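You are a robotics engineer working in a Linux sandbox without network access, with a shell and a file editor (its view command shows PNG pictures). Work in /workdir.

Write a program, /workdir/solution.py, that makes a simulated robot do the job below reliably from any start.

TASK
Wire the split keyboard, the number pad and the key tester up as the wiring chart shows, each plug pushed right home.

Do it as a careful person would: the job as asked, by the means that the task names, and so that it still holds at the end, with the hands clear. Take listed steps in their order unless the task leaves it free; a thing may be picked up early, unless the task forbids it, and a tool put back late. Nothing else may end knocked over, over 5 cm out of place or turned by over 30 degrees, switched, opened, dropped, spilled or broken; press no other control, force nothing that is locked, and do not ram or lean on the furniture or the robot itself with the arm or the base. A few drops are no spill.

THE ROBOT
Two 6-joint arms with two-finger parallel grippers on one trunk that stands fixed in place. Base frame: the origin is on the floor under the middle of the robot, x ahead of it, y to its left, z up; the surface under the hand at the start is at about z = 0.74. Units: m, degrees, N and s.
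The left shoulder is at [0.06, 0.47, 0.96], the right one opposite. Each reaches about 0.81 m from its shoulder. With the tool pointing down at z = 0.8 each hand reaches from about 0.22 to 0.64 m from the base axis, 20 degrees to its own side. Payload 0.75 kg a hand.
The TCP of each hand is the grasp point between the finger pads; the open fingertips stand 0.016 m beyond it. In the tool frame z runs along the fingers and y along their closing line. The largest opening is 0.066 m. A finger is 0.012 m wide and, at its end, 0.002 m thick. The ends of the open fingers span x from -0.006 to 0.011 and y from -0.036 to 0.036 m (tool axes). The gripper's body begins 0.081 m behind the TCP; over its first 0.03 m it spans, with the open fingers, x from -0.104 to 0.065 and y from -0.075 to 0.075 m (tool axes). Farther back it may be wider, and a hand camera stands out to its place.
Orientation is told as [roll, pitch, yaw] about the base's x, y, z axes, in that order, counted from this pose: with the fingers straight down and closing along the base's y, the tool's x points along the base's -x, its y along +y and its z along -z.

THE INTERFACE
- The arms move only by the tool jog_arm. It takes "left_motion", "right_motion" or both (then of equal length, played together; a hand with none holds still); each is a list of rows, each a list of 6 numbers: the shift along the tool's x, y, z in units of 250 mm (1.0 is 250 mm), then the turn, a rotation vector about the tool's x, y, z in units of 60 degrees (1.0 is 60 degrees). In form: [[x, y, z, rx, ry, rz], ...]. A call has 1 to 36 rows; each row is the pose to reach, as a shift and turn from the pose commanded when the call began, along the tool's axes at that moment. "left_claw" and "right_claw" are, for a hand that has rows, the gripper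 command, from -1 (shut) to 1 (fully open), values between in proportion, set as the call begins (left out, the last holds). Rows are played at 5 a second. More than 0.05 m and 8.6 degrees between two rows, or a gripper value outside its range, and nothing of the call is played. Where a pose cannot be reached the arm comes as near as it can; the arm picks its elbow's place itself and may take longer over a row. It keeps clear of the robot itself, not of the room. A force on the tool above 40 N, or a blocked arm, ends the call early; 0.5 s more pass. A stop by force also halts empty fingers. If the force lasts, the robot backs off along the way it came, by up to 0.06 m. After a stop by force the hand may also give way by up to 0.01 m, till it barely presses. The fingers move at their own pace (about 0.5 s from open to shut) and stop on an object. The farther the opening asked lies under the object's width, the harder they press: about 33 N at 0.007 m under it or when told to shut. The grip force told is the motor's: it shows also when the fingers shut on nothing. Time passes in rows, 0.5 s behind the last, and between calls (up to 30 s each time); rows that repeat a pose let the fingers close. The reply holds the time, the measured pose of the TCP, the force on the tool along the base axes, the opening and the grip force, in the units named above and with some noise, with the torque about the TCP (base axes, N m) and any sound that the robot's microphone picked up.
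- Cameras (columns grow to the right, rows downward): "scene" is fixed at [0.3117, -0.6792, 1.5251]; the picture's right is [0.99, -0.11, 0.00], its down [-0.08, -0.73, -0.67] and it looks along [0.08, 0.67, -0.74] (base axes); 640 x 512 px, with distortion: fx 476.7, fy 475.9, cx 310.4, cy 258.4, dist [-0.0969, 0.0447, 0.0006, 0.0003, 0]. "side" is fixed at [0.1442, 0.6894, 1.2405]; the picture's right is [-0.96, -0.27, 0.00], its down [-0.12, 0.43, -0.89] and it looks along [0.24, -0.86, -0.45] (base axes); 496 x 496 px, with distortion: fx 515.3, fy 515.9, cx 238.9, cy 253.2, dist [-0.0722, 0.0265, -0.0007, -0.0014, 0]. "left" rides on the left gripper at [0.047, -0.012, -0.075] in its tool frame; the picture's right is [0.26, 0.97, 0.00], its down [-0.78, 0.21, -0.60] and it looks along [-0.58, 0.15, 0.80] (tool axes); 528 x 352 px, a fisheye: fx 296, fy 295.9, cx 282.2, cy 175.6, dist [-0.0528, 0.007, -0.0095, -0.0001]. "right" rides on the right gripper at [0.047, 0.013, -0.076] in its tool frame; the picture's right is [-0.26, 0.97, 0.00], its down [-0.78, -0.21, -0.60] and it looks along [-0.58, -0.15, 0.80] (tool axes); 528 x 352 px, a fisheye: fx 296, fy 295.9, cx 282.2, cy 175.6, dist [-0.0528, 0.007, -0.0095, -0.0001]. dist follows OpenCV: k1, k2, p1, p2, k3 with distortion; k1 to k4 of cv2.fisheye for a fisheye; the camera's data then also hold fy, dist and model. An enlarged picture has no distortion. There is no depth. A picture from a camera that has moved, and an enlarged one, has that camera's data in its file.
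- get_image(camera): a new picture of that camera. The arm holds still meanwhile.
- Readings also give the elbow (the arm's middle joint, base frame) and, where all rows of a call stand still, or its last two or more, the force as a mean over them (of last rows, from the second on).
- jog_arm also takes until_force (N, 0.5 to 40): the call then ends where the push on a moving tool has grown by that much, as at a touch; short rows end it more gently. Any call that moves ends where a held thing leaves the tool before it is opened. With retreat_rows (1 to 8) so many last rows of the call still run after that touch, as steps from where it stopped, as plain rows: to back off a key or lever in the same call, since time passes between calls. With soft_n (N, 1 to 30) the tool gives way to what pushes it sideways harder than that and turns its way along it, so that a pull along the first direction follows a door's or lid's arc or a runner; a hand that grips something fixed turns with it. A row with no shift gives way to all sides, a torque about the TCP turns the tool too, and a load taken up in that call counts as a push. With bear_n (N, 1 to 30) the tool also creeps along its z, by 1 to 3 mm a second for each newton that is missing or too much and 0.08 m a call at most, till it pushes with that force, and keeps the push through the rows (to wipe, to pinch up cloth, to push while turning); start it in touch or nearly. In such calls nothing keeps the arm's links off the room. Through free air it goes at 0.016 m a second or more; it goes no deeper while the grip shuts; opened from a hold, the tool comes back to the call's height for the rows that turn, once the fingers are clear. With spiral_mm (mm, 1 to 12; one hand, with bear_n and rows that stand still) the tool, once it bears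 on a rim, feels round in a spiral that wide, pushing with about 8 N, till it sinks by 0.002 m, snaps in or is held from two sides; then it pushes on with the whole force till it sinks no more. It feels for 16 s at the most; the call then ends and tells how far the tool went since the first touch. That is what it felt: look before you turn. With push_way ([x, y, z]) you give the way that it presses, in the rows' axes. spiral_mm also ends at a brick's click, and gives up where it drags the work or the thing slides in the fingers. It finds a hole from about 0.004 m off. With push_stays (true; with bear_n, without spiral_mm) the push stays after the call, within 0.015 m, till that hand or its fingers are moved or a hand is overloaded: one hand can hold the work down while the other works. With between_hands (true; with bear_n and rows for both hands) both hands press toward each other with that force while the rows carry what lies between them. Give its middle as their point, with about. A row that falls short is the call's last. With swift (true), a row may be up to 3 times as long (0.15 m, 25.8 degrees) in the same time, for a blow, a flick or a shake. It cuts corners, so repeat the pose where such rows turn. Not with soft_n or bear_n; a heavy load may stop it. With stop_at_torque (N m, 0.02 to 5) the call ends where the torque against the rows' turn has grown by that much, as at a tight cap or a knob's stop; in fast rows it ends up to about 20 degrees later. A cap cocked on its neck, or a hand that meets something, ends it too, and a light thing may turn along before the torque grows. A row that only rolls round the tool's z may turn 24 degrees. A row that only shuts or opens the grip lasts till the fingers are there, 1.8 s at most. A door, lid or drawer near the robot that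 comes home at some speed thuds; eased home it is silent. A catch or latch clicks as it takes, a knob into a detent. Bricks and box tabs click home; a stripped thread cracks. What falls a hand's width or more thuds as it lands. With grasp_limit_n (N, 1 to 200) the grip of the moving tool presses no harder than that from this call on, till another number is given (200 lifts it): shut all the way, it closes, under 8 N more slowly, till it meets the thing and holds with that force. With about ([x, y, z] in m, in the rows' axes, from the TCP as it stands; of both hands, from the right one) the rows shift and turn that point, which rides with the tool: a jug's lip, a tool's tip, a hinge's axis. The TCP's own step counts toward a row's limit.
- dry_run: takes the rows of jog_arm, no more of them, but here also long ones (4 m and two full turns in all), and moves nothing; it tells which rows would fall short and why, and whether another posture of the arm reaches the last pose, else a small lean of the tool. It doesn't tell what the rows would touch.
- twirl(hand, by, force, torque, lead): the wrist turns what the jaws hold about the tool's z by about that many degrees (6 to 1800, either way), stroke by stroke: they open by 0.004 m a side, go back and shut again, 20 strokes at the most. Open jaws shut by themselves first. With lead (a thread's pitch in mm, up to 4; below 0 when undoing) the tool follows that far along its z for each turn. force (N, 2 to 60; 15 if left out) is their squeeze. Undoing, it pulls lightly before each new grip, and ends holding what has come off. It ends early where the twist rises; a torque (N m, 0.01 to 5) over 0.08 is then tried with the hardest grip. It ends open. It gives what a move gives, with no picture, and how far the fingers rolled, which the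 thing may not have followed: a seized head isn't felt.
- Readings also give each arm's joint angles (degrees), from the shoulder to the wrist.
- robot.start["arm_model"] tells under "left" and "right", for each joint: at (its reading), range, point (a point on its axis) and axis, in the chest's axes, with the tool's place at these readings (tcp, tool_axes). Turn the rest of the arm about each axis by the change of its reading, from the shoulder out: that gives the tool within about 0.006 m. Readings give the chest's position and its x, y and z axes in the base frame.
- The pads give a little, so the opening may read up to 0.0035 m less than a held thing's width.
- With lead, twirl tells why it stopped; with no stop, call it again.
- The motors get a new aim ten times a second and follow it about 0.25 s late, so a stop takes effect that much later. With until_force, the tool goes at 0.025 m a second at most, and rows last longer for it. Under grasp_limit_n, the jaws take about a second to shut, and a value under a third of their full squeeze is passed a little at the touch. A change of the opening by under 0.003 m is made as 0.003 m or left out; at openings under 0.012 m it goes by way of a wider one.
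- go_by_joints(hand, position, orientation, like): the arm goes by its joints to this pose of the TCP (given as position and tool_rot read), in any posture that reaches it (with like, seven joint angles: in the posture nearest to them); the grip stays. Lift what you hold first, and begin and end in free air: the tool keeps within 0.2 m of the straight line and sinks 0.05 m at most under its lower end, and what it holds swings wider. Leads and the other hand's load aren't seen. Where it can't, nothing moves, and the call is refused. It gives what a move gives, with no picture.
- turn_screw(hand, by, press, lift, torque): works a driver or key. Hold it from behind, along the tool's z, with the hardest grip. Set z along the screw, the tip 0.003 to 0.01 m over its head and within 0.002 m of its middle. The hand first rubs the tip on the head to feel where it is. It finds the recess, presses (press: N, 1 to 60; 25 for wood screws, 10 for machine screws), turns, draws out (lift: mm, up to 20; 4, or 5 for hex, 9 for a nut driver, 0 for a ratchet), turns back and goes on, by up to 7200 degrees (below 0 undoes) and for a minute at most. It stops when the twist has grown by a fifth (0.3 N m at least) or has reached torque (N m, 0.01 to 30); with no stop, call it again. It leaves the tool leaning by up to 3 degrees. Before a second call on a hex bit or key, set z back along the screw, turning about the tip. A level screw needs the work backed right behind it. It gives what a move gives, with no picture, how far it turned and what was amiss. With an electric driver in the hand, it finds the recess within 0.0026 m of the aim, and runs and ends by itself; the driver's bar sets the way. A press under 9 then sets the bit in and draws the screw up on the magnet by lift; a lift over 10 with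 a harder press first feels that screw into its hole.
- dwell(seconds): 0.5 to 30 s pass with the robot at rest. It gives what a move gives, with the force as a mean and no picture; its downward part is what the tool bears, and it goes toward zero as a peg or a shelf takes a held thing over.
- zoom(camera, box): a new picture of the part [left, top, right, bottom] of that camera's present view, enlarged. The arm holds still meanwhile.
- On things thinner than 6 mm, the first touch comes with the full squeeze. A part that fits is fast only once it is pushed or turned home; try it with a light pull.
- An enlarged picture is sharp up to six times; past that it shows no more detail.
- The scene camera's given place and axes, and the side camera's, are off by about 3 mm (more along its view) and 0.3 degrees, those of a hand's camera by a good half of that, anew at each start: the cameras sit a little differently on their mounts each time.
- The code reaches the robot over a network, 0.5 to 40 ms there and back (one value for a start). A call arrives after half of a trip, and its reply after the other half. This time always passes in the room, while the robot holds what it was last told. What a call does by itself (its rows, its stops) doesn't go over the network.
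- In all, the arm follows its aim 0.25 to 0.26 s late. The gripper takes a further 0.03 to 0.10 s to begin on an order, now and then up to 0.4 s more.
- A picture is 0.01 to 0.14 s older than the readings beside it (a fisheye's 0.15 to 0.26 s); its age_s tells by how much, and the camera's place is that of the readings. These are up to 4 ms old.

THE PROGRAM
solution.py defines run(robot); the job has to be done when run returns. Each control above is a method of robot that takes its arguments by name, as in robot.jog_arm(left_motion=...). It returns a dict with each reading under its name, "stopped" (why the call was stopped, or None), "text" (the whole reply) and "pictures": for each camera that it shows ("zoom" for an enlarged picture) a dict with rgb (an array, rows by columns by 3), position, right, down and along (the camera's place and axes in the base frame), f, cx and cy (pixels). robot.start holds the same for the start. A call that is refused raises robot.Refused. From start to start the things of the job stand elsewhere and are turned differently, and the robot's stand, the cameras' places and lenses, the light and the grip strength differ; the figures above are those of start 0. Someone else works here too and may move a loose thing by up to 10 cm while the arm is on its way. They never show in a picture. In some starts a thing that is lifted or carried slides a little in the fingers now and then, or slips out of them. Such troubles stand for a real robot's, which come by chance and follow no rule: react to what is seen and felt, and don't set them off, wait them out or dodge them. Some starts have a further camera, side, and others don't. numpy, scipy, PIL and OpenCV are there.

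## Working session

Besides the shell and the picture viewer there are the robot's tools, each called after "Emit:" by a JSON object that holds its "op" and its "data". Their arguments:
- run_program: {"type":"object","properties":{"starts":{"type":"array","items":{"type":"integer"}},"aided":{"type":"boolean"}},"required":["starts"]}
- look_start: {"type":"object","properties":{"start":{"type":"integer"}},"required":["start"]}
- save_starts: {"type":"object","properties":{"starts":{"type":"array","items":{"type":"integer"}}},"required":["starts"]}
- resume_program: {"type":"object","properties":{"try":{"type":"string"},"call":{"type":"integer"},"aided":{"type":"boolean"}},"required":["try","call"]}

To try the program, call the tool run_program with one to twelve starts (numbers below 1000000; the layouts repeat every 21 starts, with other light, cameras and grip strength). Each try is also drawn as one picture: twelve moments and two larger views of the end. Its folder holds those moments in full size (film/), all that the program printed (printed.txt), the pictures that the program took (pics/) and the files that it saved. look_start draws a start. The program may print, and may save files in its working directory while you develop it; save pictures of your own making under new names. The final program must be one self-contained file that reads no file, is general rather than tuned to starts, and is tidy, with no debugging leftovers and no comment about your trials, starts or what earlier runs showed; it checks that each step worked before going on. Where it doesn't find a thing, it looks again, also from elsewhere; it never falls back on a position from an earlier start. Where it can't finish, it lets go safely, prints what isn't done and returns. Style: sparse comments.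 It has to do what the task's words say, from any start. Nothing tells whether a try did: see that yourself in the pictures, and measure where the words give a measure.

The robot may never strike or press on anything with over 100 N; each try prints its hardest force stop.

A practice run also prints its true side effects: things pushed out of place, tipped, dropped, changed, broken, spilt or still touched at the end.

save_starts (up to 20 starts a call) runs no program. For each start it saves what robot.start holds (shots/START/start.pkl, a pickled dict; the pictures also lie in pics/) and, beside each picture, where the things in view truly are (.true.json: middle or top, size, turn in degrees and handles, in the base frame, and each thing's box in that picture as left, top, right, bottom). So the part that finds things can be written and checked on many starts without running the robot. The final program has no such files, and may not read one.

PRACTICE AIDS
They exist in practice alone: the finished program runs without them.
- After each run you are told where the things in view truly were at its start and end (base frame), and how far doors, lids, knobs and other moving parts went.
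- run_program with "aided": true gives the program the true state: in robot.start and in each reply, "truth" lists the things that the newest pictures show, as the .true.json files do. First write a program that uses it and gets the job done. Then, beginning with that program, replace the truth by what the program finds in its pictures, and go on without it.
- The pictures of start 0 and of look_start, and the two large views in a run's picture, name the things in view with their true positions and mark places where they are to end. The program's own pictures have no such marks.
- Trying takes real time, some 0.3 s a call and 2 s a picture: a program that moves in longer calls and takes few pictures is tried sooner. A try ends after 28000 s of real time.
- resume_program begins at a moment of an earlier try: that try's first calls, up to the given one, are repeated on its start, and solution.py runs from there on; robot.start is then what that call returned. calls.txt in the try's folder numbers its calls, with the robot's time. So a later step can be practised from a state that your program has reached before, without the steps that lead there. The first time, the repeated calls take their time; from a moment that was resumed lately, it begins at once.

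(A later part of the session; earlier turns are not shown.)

```bash
cd /workdir && wc -l src/*.py solution.py && cat work/build.sh
```

```text
   169 src/10_geometry.py
   143 src/20_sockets.py
   254 src/30_plugs.py
   165 src/40_arm.py
    71 src/50_rig.py
   894 src/60_job.py
  1754 solution.py
  3450 total
# usage: build.sh [file with extra dev lines, e.g. RESUME='/workdir/runs/X/state_0123.st' or def HOOK(w)]
cd /workdir; cat src/[1-9]*.py work/dev.py $1 > solution.py; python3 -m pyflakes solution.py 2>/dev/null; python3 -c "import ast;ast.parse(open('solution.py').read())"
```

```bash
cd /workdir && sed -n 1,460p src/60_job.py
```

```text
# The row of devices from left to right: half width, height, and the sockets' labels, kinds and places (mm).
DEVICES = {'power pack': (30, 66, [('OUT', 'barrel', 0)]),
           'key tester': (65, 55, [('POWER', 'barrel', 42), ('USB 1', 'usb_a', 0), ('USB 2', 'usb_a', -42)]),
           'number pad': (44, 41, [('USB', 'usb_c', 0)]),
           'main half': (65, 41, [('USB', 'usb_c', 35), ('LINK', 'jack', -40)]),
           'second half': (65, 41, [('LINK', 'jack', 40)])}
CHART = {'power pack OUT': 'red', 'key tester POWER': 'red', 'key tester USB 1': 'blue', 'main half USB': 'blue',
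         'key tester USB 2': 'yellow', 'number pad USB': 'yellow', 'main half LINK': 'green', 'second half LINK': 'green'}
PITCHES = range(0, -41, -4)
NO_FORCE = np.zeros(3)
CARRY_HEIGHT = TABLE + 0.048
EMPTY, STARTED, HOME = range(3)
SEATED = np.vstack([np.insert(patch(-26, 0, -6, 6, 4), 2, 5, 1), np.insert(patch(-50, -26, 0, 0, 4), 2, 2, 1)]) * MM
# Ways in which a plug may have moved in the fingers: along, up (mm) and tilted (degrees).
SLIPS = [(0, 0, 0), (0, 0, -12), (0, 0, 12), (4, 0, 0), (-4, 0, 0), (0, -4, 0), (4, 0, -12), (-4, 0, 12),
         (0, 0, -24), (0, 0, 24), (8, 0, 0), (-8, 0, 0), (-12, 0, 0), (12, 0, 0), (0, -5, 20), (0, -5, -20)]


class Setback(Exception):
    """A step did not work; the hand lets go and the job is planned anew."""


class Socket:
    def __init__(self, device, label, kind, offset):
        self.device, self.name, self.kind, self.offset = device, f'{device} {label}', kind, offset * MM
        self.colour, self.pin = CHART[self.name], PINS[kind][0] * MM
        self.sort = (self.colour, kind)
        self.pose, self.state, self.shortfall, self.tries, self.pushes = None, EMPTY, 0.0, 0, 0

    def face(self):
        """The middle of the device's front, at the table."""
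        return self.pose @ shift(0, -self.offset, -SOCKET_HEIGHTS[self.kind])


def grasp_of(kind, pitch, flipped=False, clearance=1.2 * MM):
    """The tool in a plug's frame, with the fingertips so far above the plug's underside."""
    R = tool_axes(pitch, 180 * flipped)
    back = 13.5 + (0 if flipped else 0.35 * max(0, pitch + 12))
    tips = np.c_[FINGER[:2, 0], [0, 0], FINGER[:2, 1]] * MM
    drop = ((PAD - tips) @ R.T)[:, 2].max()
    return frame(R, np.array([-back * MM, 0, drop - BODIES[kind][2] / 2 * MM + clearance]) - R @ PAD)


def stance(plug):
    """A plug's pose, leaning only as far as the fingers need to follow it; level where it stands on edge."""
    roll, pitch, yaw = angles(plug.pose)
    roll = np.sign(roll) * np.clip(abs(roll) - 7, 0, 26) * (abs(roll) < 42 or plug.kind in ROUND)
    return frame(euler(roll, np.sign(pitch) * np.clip(abs(pitch) - 4, 0, 14), yaw), plug.pose[:3, 3])


def landing(grasp, opening, strands):
    """Where along a plug the fingers can come down with the least of other cables caught, and how much that is."""
    caught = {offset: in_fingers(shift(offset) @ grasp, opening, strands).sum() for offset in np.arange(-30, 13, 6) * MM}
    offset = min(caught, key=lambda offset: caught[offset] + abs(offset) / MM)
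    return offset, caught[offset]


def distance_to(point, corners):
    corners = np.array(corners)[:, :2]
    line = corners[:-1] + np.linspace(0, 1, 20)[:, None, None] * np.diff(corners, axis=0)
    return norm(line - point[:2], axis=-1).min()


class Wiring:
    def __init__(self, robot):
        self.rig = Rig(robot)
        self.arms, self.look = self.rig.arms, self.rig.look
        self.sockets = [Socket(device, *entry) for device, (_, _, entries) in DEVICES.items() for entry in entries]
        self.surveyed, self.squared, self.rounds, self.snaps, self.pops = False, set(), 0, 0, 0
        self.loose, self.clutter, self.misses, self.held = [], [], [], None
        self.crossings, self.fumbles, self.on_edge = Counter(), Counter(), Counter()

    def having(self, *states):
        return [socket for socket in self.sockets if socket.state in states]

    # Getting about

    def rise(self, arm, height=TABLE + 0.09):
        T = arm.pose()
        if T[2, 3] < height - 0.02:
            arm.step(shift(-0.004, 0, height - T[2, 3]) @ T, force=NO_FORCE, rest=0)

    def fly(self, arm, goal):
        """Takes an empty hand to a goal over the top of the cables; by its joints where the straight way is barred."""
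        above = shift(z=max(0.01, TABLE + 0.075 - goal[2, 3])) @ goal
        for by_joints in (False, True):
            self.rise(arm)
            if by_joints or not arm.anchored:
                arm.anchor(shift(z=0.03) @ (arm.as_read(above) if by_joints else arm.reading()))
            via = [above] if norm(arm.pose()[:2, 3] - goal[:2, 3]) > 0.03 else []
            if arm.step(goal, via, claw=WIDE_OPEN) and arm.anchored:
                return
            if self.rig.reply['stopped']:
                raise Setback('the hand was stopped on its way')
        if norm(arm.pose()[:3, 3] - goal[:3, 3]) > 0.03:
            raise Setback('the hand cannot get there')

    def park(self, arm):
        goal = frame(tool_axes(5), [0.32, arm.sign * 0.36, TABLE + 0.26])
        if norm(arm.pose()[:3, 3] - goal[:3, 3]) > 0.04:
            self.fly(arm, goal)

    def travel(self, arm, goal):
        self.park(self.arms[arm is self.arms[0]])
        self.fly(arm, goal)

    def easiest(self, goal_at):
        """The arm and the pitch that reach goal_at(pitch) best."""
        cost, k, pitch = min((arm.strain(goal_at(pitch)) + ((pitch + 16) / 12)**2, k, pitch)
                             for k, arm in enumerate(self.arms) for pitch in PITCHES[3:])
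        if cost == np.inf:
            return self.arms[int(goal_at(0)[1, 3] < 0)], PITCHES[-1]
        return self.arms[k], pitch

    def obstructed(self, tool, opening):
        """Whether the hand would meet the table, a device or a plug that is in."""
        points = carry(tool, hand_points(opening))
        for socket in self.sockets:
            half_width, height, _ = DEVICES[socket.device]
            x, y, z = carry(inv(socket.face()), points).T / MM
            if ((x > -1.5) & (np.abs(y) < half_width + 8) & (z < height + 8)).any():
                return True
            if socket.state != EMPTY and in_fingers(tool, opening, carry(socket.pose, SEATED), True).any():
                return True
        return points[:len(HAND), 2].min() < TABLE + 0.008

    # Sockets

    def sockets_in(self, arm, view, T, depth, half_width, half_height):
        """The empty sockets about T. They stand upright, which tells the hand's true tilt."""
        found = find_sockets(view, T, depth, half_width, half_height)
        if found:
            weight = 1 if view.scale(T) > 4 else 0.6
            arm.correct(weight * np.mean([turn_of(level(S)[:3, :3] @ S[:3, :3].T) for _, S in found], 0))
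        found = [(kind, level(arm.pose() @ inv(view.tool) @ S)) for kind, S in found]
        log('  sockets', *['%s %s %.1f' % (k, S[:3, 3] * 1e3, heading(S)) for k, S in found], angles(arm.tilt), '%.1f' % heading(arm.spin))
        return found

    def scan(self, arm, x, z, first):
        """One hand's pass along the row. A socket that shows from two places tells the hand's true heading."""
        sightings, errors = [], []
        for y in arm.sign * np.arange(first, -0.02, -0.07):
            self.travel(arm, frame(tool_axes(-8), [x, y, z]))
            T, place = shift(x + 0.15, y, TABLE + 0.021), arm.pose()[:3, 3]
            for kind, S in self.sockets_in(arm, self.look(arm, box_points(T, -56, 56, 78, 27)), T, 56, 68, 22):
                for other_kind, other, before in sightings:
                    seen, true = (other - S)[:3, 3] + place - before, place - before
                    if other_kind == kind and abs((other - S)[1, 3]) < 0.015 and norm(true) > 0.04:
                        errors.append(np.arctan2(np.cross(seen, true)[2], seen[:2] @ true[:2]))
                sightings.append((kind, S, place))
        error = np.median(errors or [0]) * UP
        log('  yaw', np.degrees(errors))
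        arm.correct(error)
        return [(kind, frame(turned(error), place) @ shift(*-place) @ S) for kind, S, place in sightings]

    def survey(self):
        """Looks along the row till every empty socket is found."""
        found, wanted = [], self.having(EMPTY)
        for station in ((0.36, 0.83, 0.4), (0.39, 0.82, 0.43), (0.33, 0.83, 0.37), (0.27, 0.83, 0.45)):
            for kind, S in [sighting for arm in self.arms for sighting in self.scan(arm, *station)]:
                found = [(k, other) for k, other in found if norm(other[:2, 3] - S[:2, 3]) > 0.026] + [(kind, S)]
            found.sort(key=lambda item: -item[1][1, 3])
            if [kind for kind, _ in found] == [socket.kind for socket in wanted]:
                for socket, (_, S) in zip(wanted, found):
                    if socket.pose is not None:
                        self.move_device(socket, S)
                    socket.pose = S
                self.surveyed = True
                return
        self.surveyed = all(socket.pose is not None for socket in self.sockets)
        raise Setback('not all sockets were found')

    def viewpoint(self, socket, pitch, ahead=0.0, aside=0.0, up=0.0):
        R = tool_axes(pitch, heading(socket.pose))
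        height = 0.05 - SOCKET_HEIGHTS[socket.kind] + up
        T = frame(R, carry(socket.pose, [ahead - 0.035, aside, height]) - R @ PAD)
        while self.obstructed(T, WIDE_OPEN):
            T = shift(-0.002, 0, 0.004) @ T
        return T

    def move_device(self, socket, S):
        """Takes S as the socket's pose, and its neighbours along."""
        if socket.pose[0, 3] - S[0, 3] > 0.014 or abs(heading(S) - heading(socket.pose)) > 6:
            self.squared.discard(socket.device)
        change = S @ inv(socket.pose)
        for other in self.sockets:
            if other.device == socket.device:
                other.pose = level(change @ other.pose)

    def see_empty(self, arm, view, socket):
        for kind, S in self.sockets_in(arm, view, socket.pose, 14, 22, 14):
            if kind == socket.kind and abs(S[1, 3] - socket.pose[1, 3]) < (0.021 if kind == 'usb_a' else 0.03):
                self.move_device(socket, S)
                return True
        return False

    def locate(self, arm, socket, pitch):
        """Measures an empty socket from near by, with the hand that will work on it."""
        for offset in ((0, 0, 0), (0, 0.018, 0.012), (0.015, -0.018, 0.025), (0.02, 0, 0.005)):
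            self.travel(arm, self.viewpoint(socket, pitch, *offset))
            if self.see_empty(arm, self.look(arm, box_points(socket.pose, -12, 12, 32, 19)), socket):
                return
        if self.examine(socket) is None:
            self.surveyed = False
        raise Setback(f'{socket.name} is not as it was')

    def square(self, socket):
        """Slides a device back against the rail, which then holds it against the plugs."""
        corner = np.array([FINGER[0, 0], 0, FINGER[0, 1]]) * MM

        def tool_at(pitch, x):
            R, (_, y, z) = tool_axes(pitch), socket.face()[:3, 3]
            return frame(R, [x, y + 0.008 * np.sign(y) * (abs(y) < 0.04), z + 0.019] - R @ corner)

        rail = max(other.face()[0, 3] for other in self.sockets)
        arm, pitch = self.easiest(lambda pitch: tool_at(pitch, rail))
        self.locate(arm, socket, pitch)
        x = socket.face()[0, 3]
        arm.step(tool_at(pitch, x - 0.016), [shift(z=0.03) @ tool_at(pitch, x - 0.016)], claw=0.038)
        arm.step(tool_at(pitch, x - 0.008))
        force, x = 0, carry(arm.pose(), corner)[0]
        for _ in range(50):
            pushed = arm.step(tool_at(pitch, x + 0.004), force=force * EYE[0], rest=2)
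            before, x = x, carry(arm.pose(), corner)[0]
            log('  square', force, carry(arm.pose(), corner) * 1e3, np.array(arm.value('contact_force')))
            stuck = x - before < 0.0015
            if not pushed or (stuck and (force >= 17 or arm.value('contact_force')[0] < -27)):
                break
            force += 3.5 * stuck
        arm.step(tool_at(pitch, x - 0.02), [arm.pose()], force=NO_FORCE, rest=0)
        self.move_device(socket, shift(x, *socket.face()[1:3, 3]) @ inv(socket.face()) @ socket.pose)
        self.locate(arm, socket, pitch)
        self.squared.add(socket.device)

    def examine(self, socket):
        """Looks whether a socket is empty or its plug home or standing out; None where nothing could be told."""
        arm, pitch = self.easiest(lambda pitch: self.viewpoint(socket, pitch, 0.018))
        allowed, shortfalls = (1.15 if socket.kind in ROUND else 0.85) * MM, []
        for aside, up, radius in ((0, 0, 25), (0.015, 0.015, 25), (-0.015, 0.015, 35), (0, 0.03, 55)):
            self.travel(arm, self.viewpoint(socket, pitch, 0.018, aside, up))
            view = self.look(arm, box_points(socket.pose, -20 - radius, 6, radius - 3, 12))
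            shortfall = self.measure_shortfall(view, socket, radius * MM)
            if shortfall is not None:
                shortfalls.append(shortfall)
                if len(shortfalls) == 2 or not allowed - 0.2 * MM < shortfall < 2.5 * MM:
                    break
            elif not shortfalls and self.see_empty(arm, view, socket):
                socket.state = EMPTY
                return EMPTY
        if not shortfalls:
            return None
        socket.shortfall = np.mean(shortfalls)
        socket.state = HOME if socket.shortfall < allowed else STARTED
        return socket.state

    def measure_shortfall(self, view, socket, radius):
        """How far the plug in a socket stands out from being home; None where no plug shows in it."""
        place = socket.pose[:3, 3]
        floor = Floor(view, place[:2] - radius - [0.045, 0.01], place[:2] + radius + [-0.013, 0.01], place[2])
        places = [T[:3, 3] for _, T in floor.candidates(socket.colour) if norm(T[:3, 3] - place) < radius] + [place]
        starts = [frame(euler(yaw=heading(socket.pose) + yaw), p) @ shift(x * MM)
                  for x, yaw in ((0, 0), (-5, 0), (5, 0), (0, -10), (0, 10)) for p in places]
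        P, share = best_fit(view, starts, socket.sort, spread(6, 4), 3)
        if share < 0.45:
            return None
        hidden = view.hidden.copy()
        for cloud in (body_points(socket.kind), pin_points(socket.kind) * [0.2, 1, 1]):
            view.hide(view.pixels(cloud, P), 0.4 * view.scale(P))
        fits = [fit_socket(view, P @ frame(euler(yaw=yaw), [x, 0, 0]), None, spread(2, [1, 1, 2]), 1.2)
                for x in np.arange(0, socket.pin, 2 * MM) for yaw in (0, heading(inv(P) @ socket.pose))]
        S, plate = max(fits, key=lambda fit: fit[1] + likeness(view, fit[0], socket.kind)[0])
        match, view.hidden = likeness(view, S, socket.kind)[0], hidden
        front, eye = carry(inv(S), [P[:3, 3], view.pose[:3, 3]])
        on_axis = front + (eye - front) * front[2] / (front[2] - eye[2])
        askew = BODIES[socket.kind][1] / 2 * MM * max(0, abs((inv(S) @ P)[1, 0]) - 0.02)
        log('  check', socket.name, '%.2f %.2f %.2f' % (share, plate, match), front * 1e3, on_axis * 1e3, '%.2f' % (askew * 1e3))
        if plate < 0.6 or match < 0.6 or abs(front[2]) > 4 * MM or abs(on_axis[1]) > 2 * MM:
            return None
        socket.pose = frame(socket.pose[:3, :3], S[:3, 3])
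        return askew - on_axis[0]

    # Loose plugs

    def unplugged(self, view, candidates, colour):
        """The candidates but the plugs that are in; the farther off the camera, the more these may seem out of place."""
        for socket in self.having(HOME):
            if socket.colour == colour:
                seat, scale = view.pixels([-13 * MM, 0, 0], socket.pose), view.scale(socket.pose)
                spots = [view.pixels([-13 * MM, 0, 0], T) for _, T in candidates]
                alike = [(score - norm(spot - seat) / scale / 50 - abs(heading(inv(socket.pose) @ T)) / 60, k)
                         for k, ((score, T), spot) in enumerate(zip(candidates, spots))
                         if norm(spot - seat) < 18 * scale + 0.1 * view.f[0]]
                seen = spots[max(alike)[1]] if alike else seat
                candidates = [candidate for candidate, spot in zip(candidates, spots)
                              if min(norm(spot - seat), norm(spot - seen)) > 21 * scale]
        return candidates

    def plugs_in(self, view, low, high, wanted, leeway, height=TABLE + 5 * MM):
        floor, plugs = Floor(view, low, high, height), []
        for colour, kind in sorted(set(wanted)):
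            for score, T in self.unplugged(view, floor.candidates(colour), colour):
                plugs.append(fit_candidate(view, score, T, (colour, kind), leeway))
        return floor, [plug for plug in plugs if plug]

    def overview(self, arm, place, points):
        """A look from high up, where the hand errs otherwise than near the table."""
        self.travel(arm, frame(tool_axes(5), place))
        view = self.look(arm, points)
        view.pose = shift(*arm.high_error) @ view.pose
        return view

    def sweep(self):
        """Looks over the table for the plugs that are still loose."""
        wanted = [socket.sort for socket in self.having(EMPTY)]
        known = np.array([plug.middle()[1] for plug in self.loose if plug.sort in wanted] or [0.4])
        front = max(socket.pose[0, 3] for socket in self.sockets)
        rows = sorted(np.arange(0.36, -0.37, -0.18), key=lambda y: np.abs(known - y).min() > 0.11)
        seen, self.clutter, self.crossings = [], [], Counter()
        for y, x, height in [(y, 0.32, 0.26) for y in rows] + [(y, 0.35, 0.19) for y in np.arange(0.45, -0.46, -0.18)]:
            arm = self.arms[int(y < 0)]
            view = self.overview(arm, [x, y + 0.02 * (self.rounds % 3 - 1), TABLE + height],
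                                 box_points(shift(front, y, TABLE), 250 - front / MM, 0, 115, 0))
            floor, plugs = self.plugs_in(view, (0.21, y - 0.14), (front + 0.008, y + 0.14), wanted,
                                         spread([6, 6, 4], [3, 3, 12]))
            self.clutter += [(colour, floor.points[mask][::5]) for colour, mask in floor.masks.items()]
            self.crossings |= Counter(floor.crossings())
            for plug in plugs:
                plug.quality -= 0.3 * sum(plug.colour == colour and norm(plug.middle() - place) < 0.025
                                          for colour, place in self.misses)
                plug.finder = arm
            seen += plugs
            self.loose = []
            for plug in sorted(seen, key=lambda plug: -plug.quality):
                same = [other for other in self.loose if other.colour == plug.colour]
                if (sum(other.kind == plug.kind for other in same) < wanted.count(plug.sort)
                        and all(norm(other.middle() - plug.middle()) > 0.018 for other in same)):
                    self.loose.append(plug)
            if sum(plug.quality > 2.05 for plug in self.loose) == len(wanted):
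                break

    def refind(self, arm, plug, radius, leeway):
        """Measures a plug anew; gives the view and the plug's pose, or None."""
        middle = plug.middle()
        view = self.look(arm, box_points(shift(*middle), -radius - 8, radius, radius, 0))
        reach = (radius + 30) * MM
        _, plugs = self.plugs_in(view, middle[:2] - reach, middle[:2] + reach, [plug.sort], leeway, middle[2])
        plugs = [other for other in plugs if other.sharp and norm(other.middle() - middle) < radius * MM
                 and abs(heading(inv(plug.pose) @ other.pose)) < 35]
        if not plugs:
            return None
        plug.pose = max(plugs, key=lambda other: other.quality - 10 * norm(other.middle() - middle)).pose
        return view, plug.pose

    def fumble(self, plug, what):
        """Counts a failed grasp. After one, the plug is taken higher up; after two, it is pulled away by its cord."""
        self.fumbles[plug.sort] += 1
        return Setback(f'the {plug.colour} plug {what}')

    def hover(self, arm, plug, grasp):
        """Brings the open fingers over a plug; gives the far and the near sighting of it."""
        expected = plug.middle()
        for x, y, z in ((0.008, 0.04, -0.075), (0.015, 0, -0.1), (0.015, -0.03, -0.08)):
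            above = level(plug.pose) @ grasp @ shift(x, arm.sign * y, z)
            self.travel(arm, above if arm.strain(above) < np.inf else level(plug.pose) @ grasp @ shift(z=z))
            far = self.refind(arm, plug, 45, spread([6, 6, 8], [4, 4, 12]))
            if far:
                break
        else:
            self.misses.append((plug.colour, plug.middle()))
            raise self.fumble(plug, 'is not where it was')
        for _ in range(3):
            before = level(plug.pose)
            if not arm.step(shift(z=0.028) @ before @ grasp, [shift(z=0.045) @ before @ grasp], claw=0.044):
                raise self.fumble(plug, 'cannot be reached')
            leeway = spread(6, [5, 5, 12])
            near = self.refind(arm, plug, 24, leeway) or self.refind(arm, plug, 40, leeway)
            if not near:
                raise self.fumble(plug, 'does not show from near by')
            if (np.abs(gap(before, level(plug.pose))) < spread(8, 6)).all():
                break
        if plug.finder:
            plug.finder.high_error[:2] += 0.7 * np.clip(plug.middle() - expected, -0.02, 0.02)[:2]
            log('  high', plug.finder.side, (plug.middle() - expected) * 1e3, plug.finder.high_error * 1e3)
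        return far, near

    def close_on(self, arm, start, goal, opening):
        """Lowers the fingers at start, slides them over the table to goal and shuts them; gives the width held."""
        if not (arm.step(shift(z=0.024) @ start, claw=opening) and arm.anchored):
            raise Setback('the hand did not get over the plug')
        for up in (0.014, 0.006):
            arm.nudge(PAD, carry(start, PAD) + up * UP, learn=up > 0.01)
        way = carry(goal, PAD) - carry(start, PAD)
        for part in np.linspace(0, 1, 2 + int(norm(way) / 0.012)) if norm(way) > MM else ():
            arm.nudge(PAD, carry(start, PAD) + part * way + 1.5 * MM * UP, learn=False)
        arm.nudge(PAD, carry(goal, PAD), learn=False)
        miss = carry(arm.pose(), PAD) - carry(goal, PAD)
        log('  down', miss * 1e3, np.array(arm.value('contact_force')))
        if miss[2] > 1.2 * MM:
            if arm.value('contact_force')[2] < 4:
                arm.nudge(PAD, carry(goal, PAD) - 0.7 * min(miss[2], 0.004) * UP, learn=False)
                log('  lower', (carry(arm.pose(), PAD) - carry(goal, PAD)) * 1e3, np.array(arm.value('contact_force')))
            arm.step(arm.pose(), force=NO_FORCE, rest=1)
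        arm.grip(0)
        log('  grip', '%.1f' % (arm.value('width') * 1e3), arm.value('grip_force'))
        return arm.value('width') + PAD_GIVE

    def grasp(self, arm, plug, pitch, flipped=False):
        """Closes the fingers on a plug. Tells whether they hold it by its sides, and whether a cable lies across it."""
        width = BODIES[plug.kind][1] * MM
        opening = width + 0.009
        strands = find_strands(plug, self.hover(arm, plug, grasp_of(plug.kind, pitch, flipped)))
        roll = angles(plug.pose)[0]
        clearance = -1.0 if abs(roll) > 15 else 4.3 if self.fumbles[plug.sort] % 2 else 1.2
        grasp = grasp_of(plug.kind, pitch, flipped, clearance * MM)
        offset, caught = landing(grasp, opening, strands)
        log('  strands', len(strands), offset * 1e3, caught, angles(plug.pose))
        if caught > 200 and self.fumbles[plug.sort] in (0, 1, 4, 5):
            self.fumbles[plug.sort] |= 1
            raise self.fumble(plug, 'lies under a cable')
        goal = stance(plug) @ grasp
        floor = carry(plug.pose, body_points(plug.kind))[:, 2].min() + (clearance - 0.5) * MM
        goal = goal @ shift(z=min(0, carry(goal, hand_points(opening))[:, 2].min() - floor))
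        start = shift(*level(plug.pose)[:3, 0] * offset) @ goal
        held = self.close_on(arm, goal if self.obstructed(start, opening) else start, goal, opening)
        square = -1.0 < (held - width) / MM < 0.6
        if not square and (abs(roll) < 15 or not 0.007 < held < width + 0.003):
            self.let_go(arm)
            raise self.fumble(plug, 'was not gripped cleanly')
        plug.in_hand = inv(arm.pose()) @ stance(plug)
        plug.in_hand[1, 3] = arm.finger_offset
        if not square:
            # Held on edge: it is to be let go a little above the table, rolled back or, the next time, rolled on.
            self.on_edge[plug.sort] += 1
            plug.in_hand = plug.in_hand @ inv(frame(euler(38 * np.sign(roll) * (-1)**self.on_edge[plug.sort]), 0.012 * UP))
        across = (np.abs(strands - [-0.004, 0, 0.008]) < [0.02, 0.003, 0.006]).all(1).sum()
        log('  across', across)
        return square, offset < -MM or across > 20

    def lift(self, arm, plug, back):
        """Draws what is held back along the table and raises it."""
        start = shift(*back + 0.004 * UP) @ arm.pose()
        arm.step(shift(-0.008, 0, max(0.016, CARRY_HEIGHT - 0.004 - plug.pose[2, 3])) @ start,
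                 [start] if norm(back) else [], force=NO_FORCE, pace=0.015)
        if not arm.anchored:
            arm.anchor(shift(z=0.02) @ arm.reading())

    def pick(self, arm, plug, socket, pitch, flipped=False):
        square, from_under = self.grasp(arm, plug, pitch, flipped)
        self.held, self.fumbles[plug.sort], self.misses = (arm, plug, socket), 0, []
        self.lift(arm, plug, level(plug.pose)[:3, 0] * -0.04 * from_under)
        return square

    def crowding(self, place, colour):
        """How much cable lies about a place; that of the given colour counts less."""
        return sum((0.3 if other == colour else 1) * np.exp(-(((marks - place[:2]) / [0.035, 0.028])**2).sum(1)).sum()
                   for other, marks in self.clutter) / 12

    def before_row(self, place):
```

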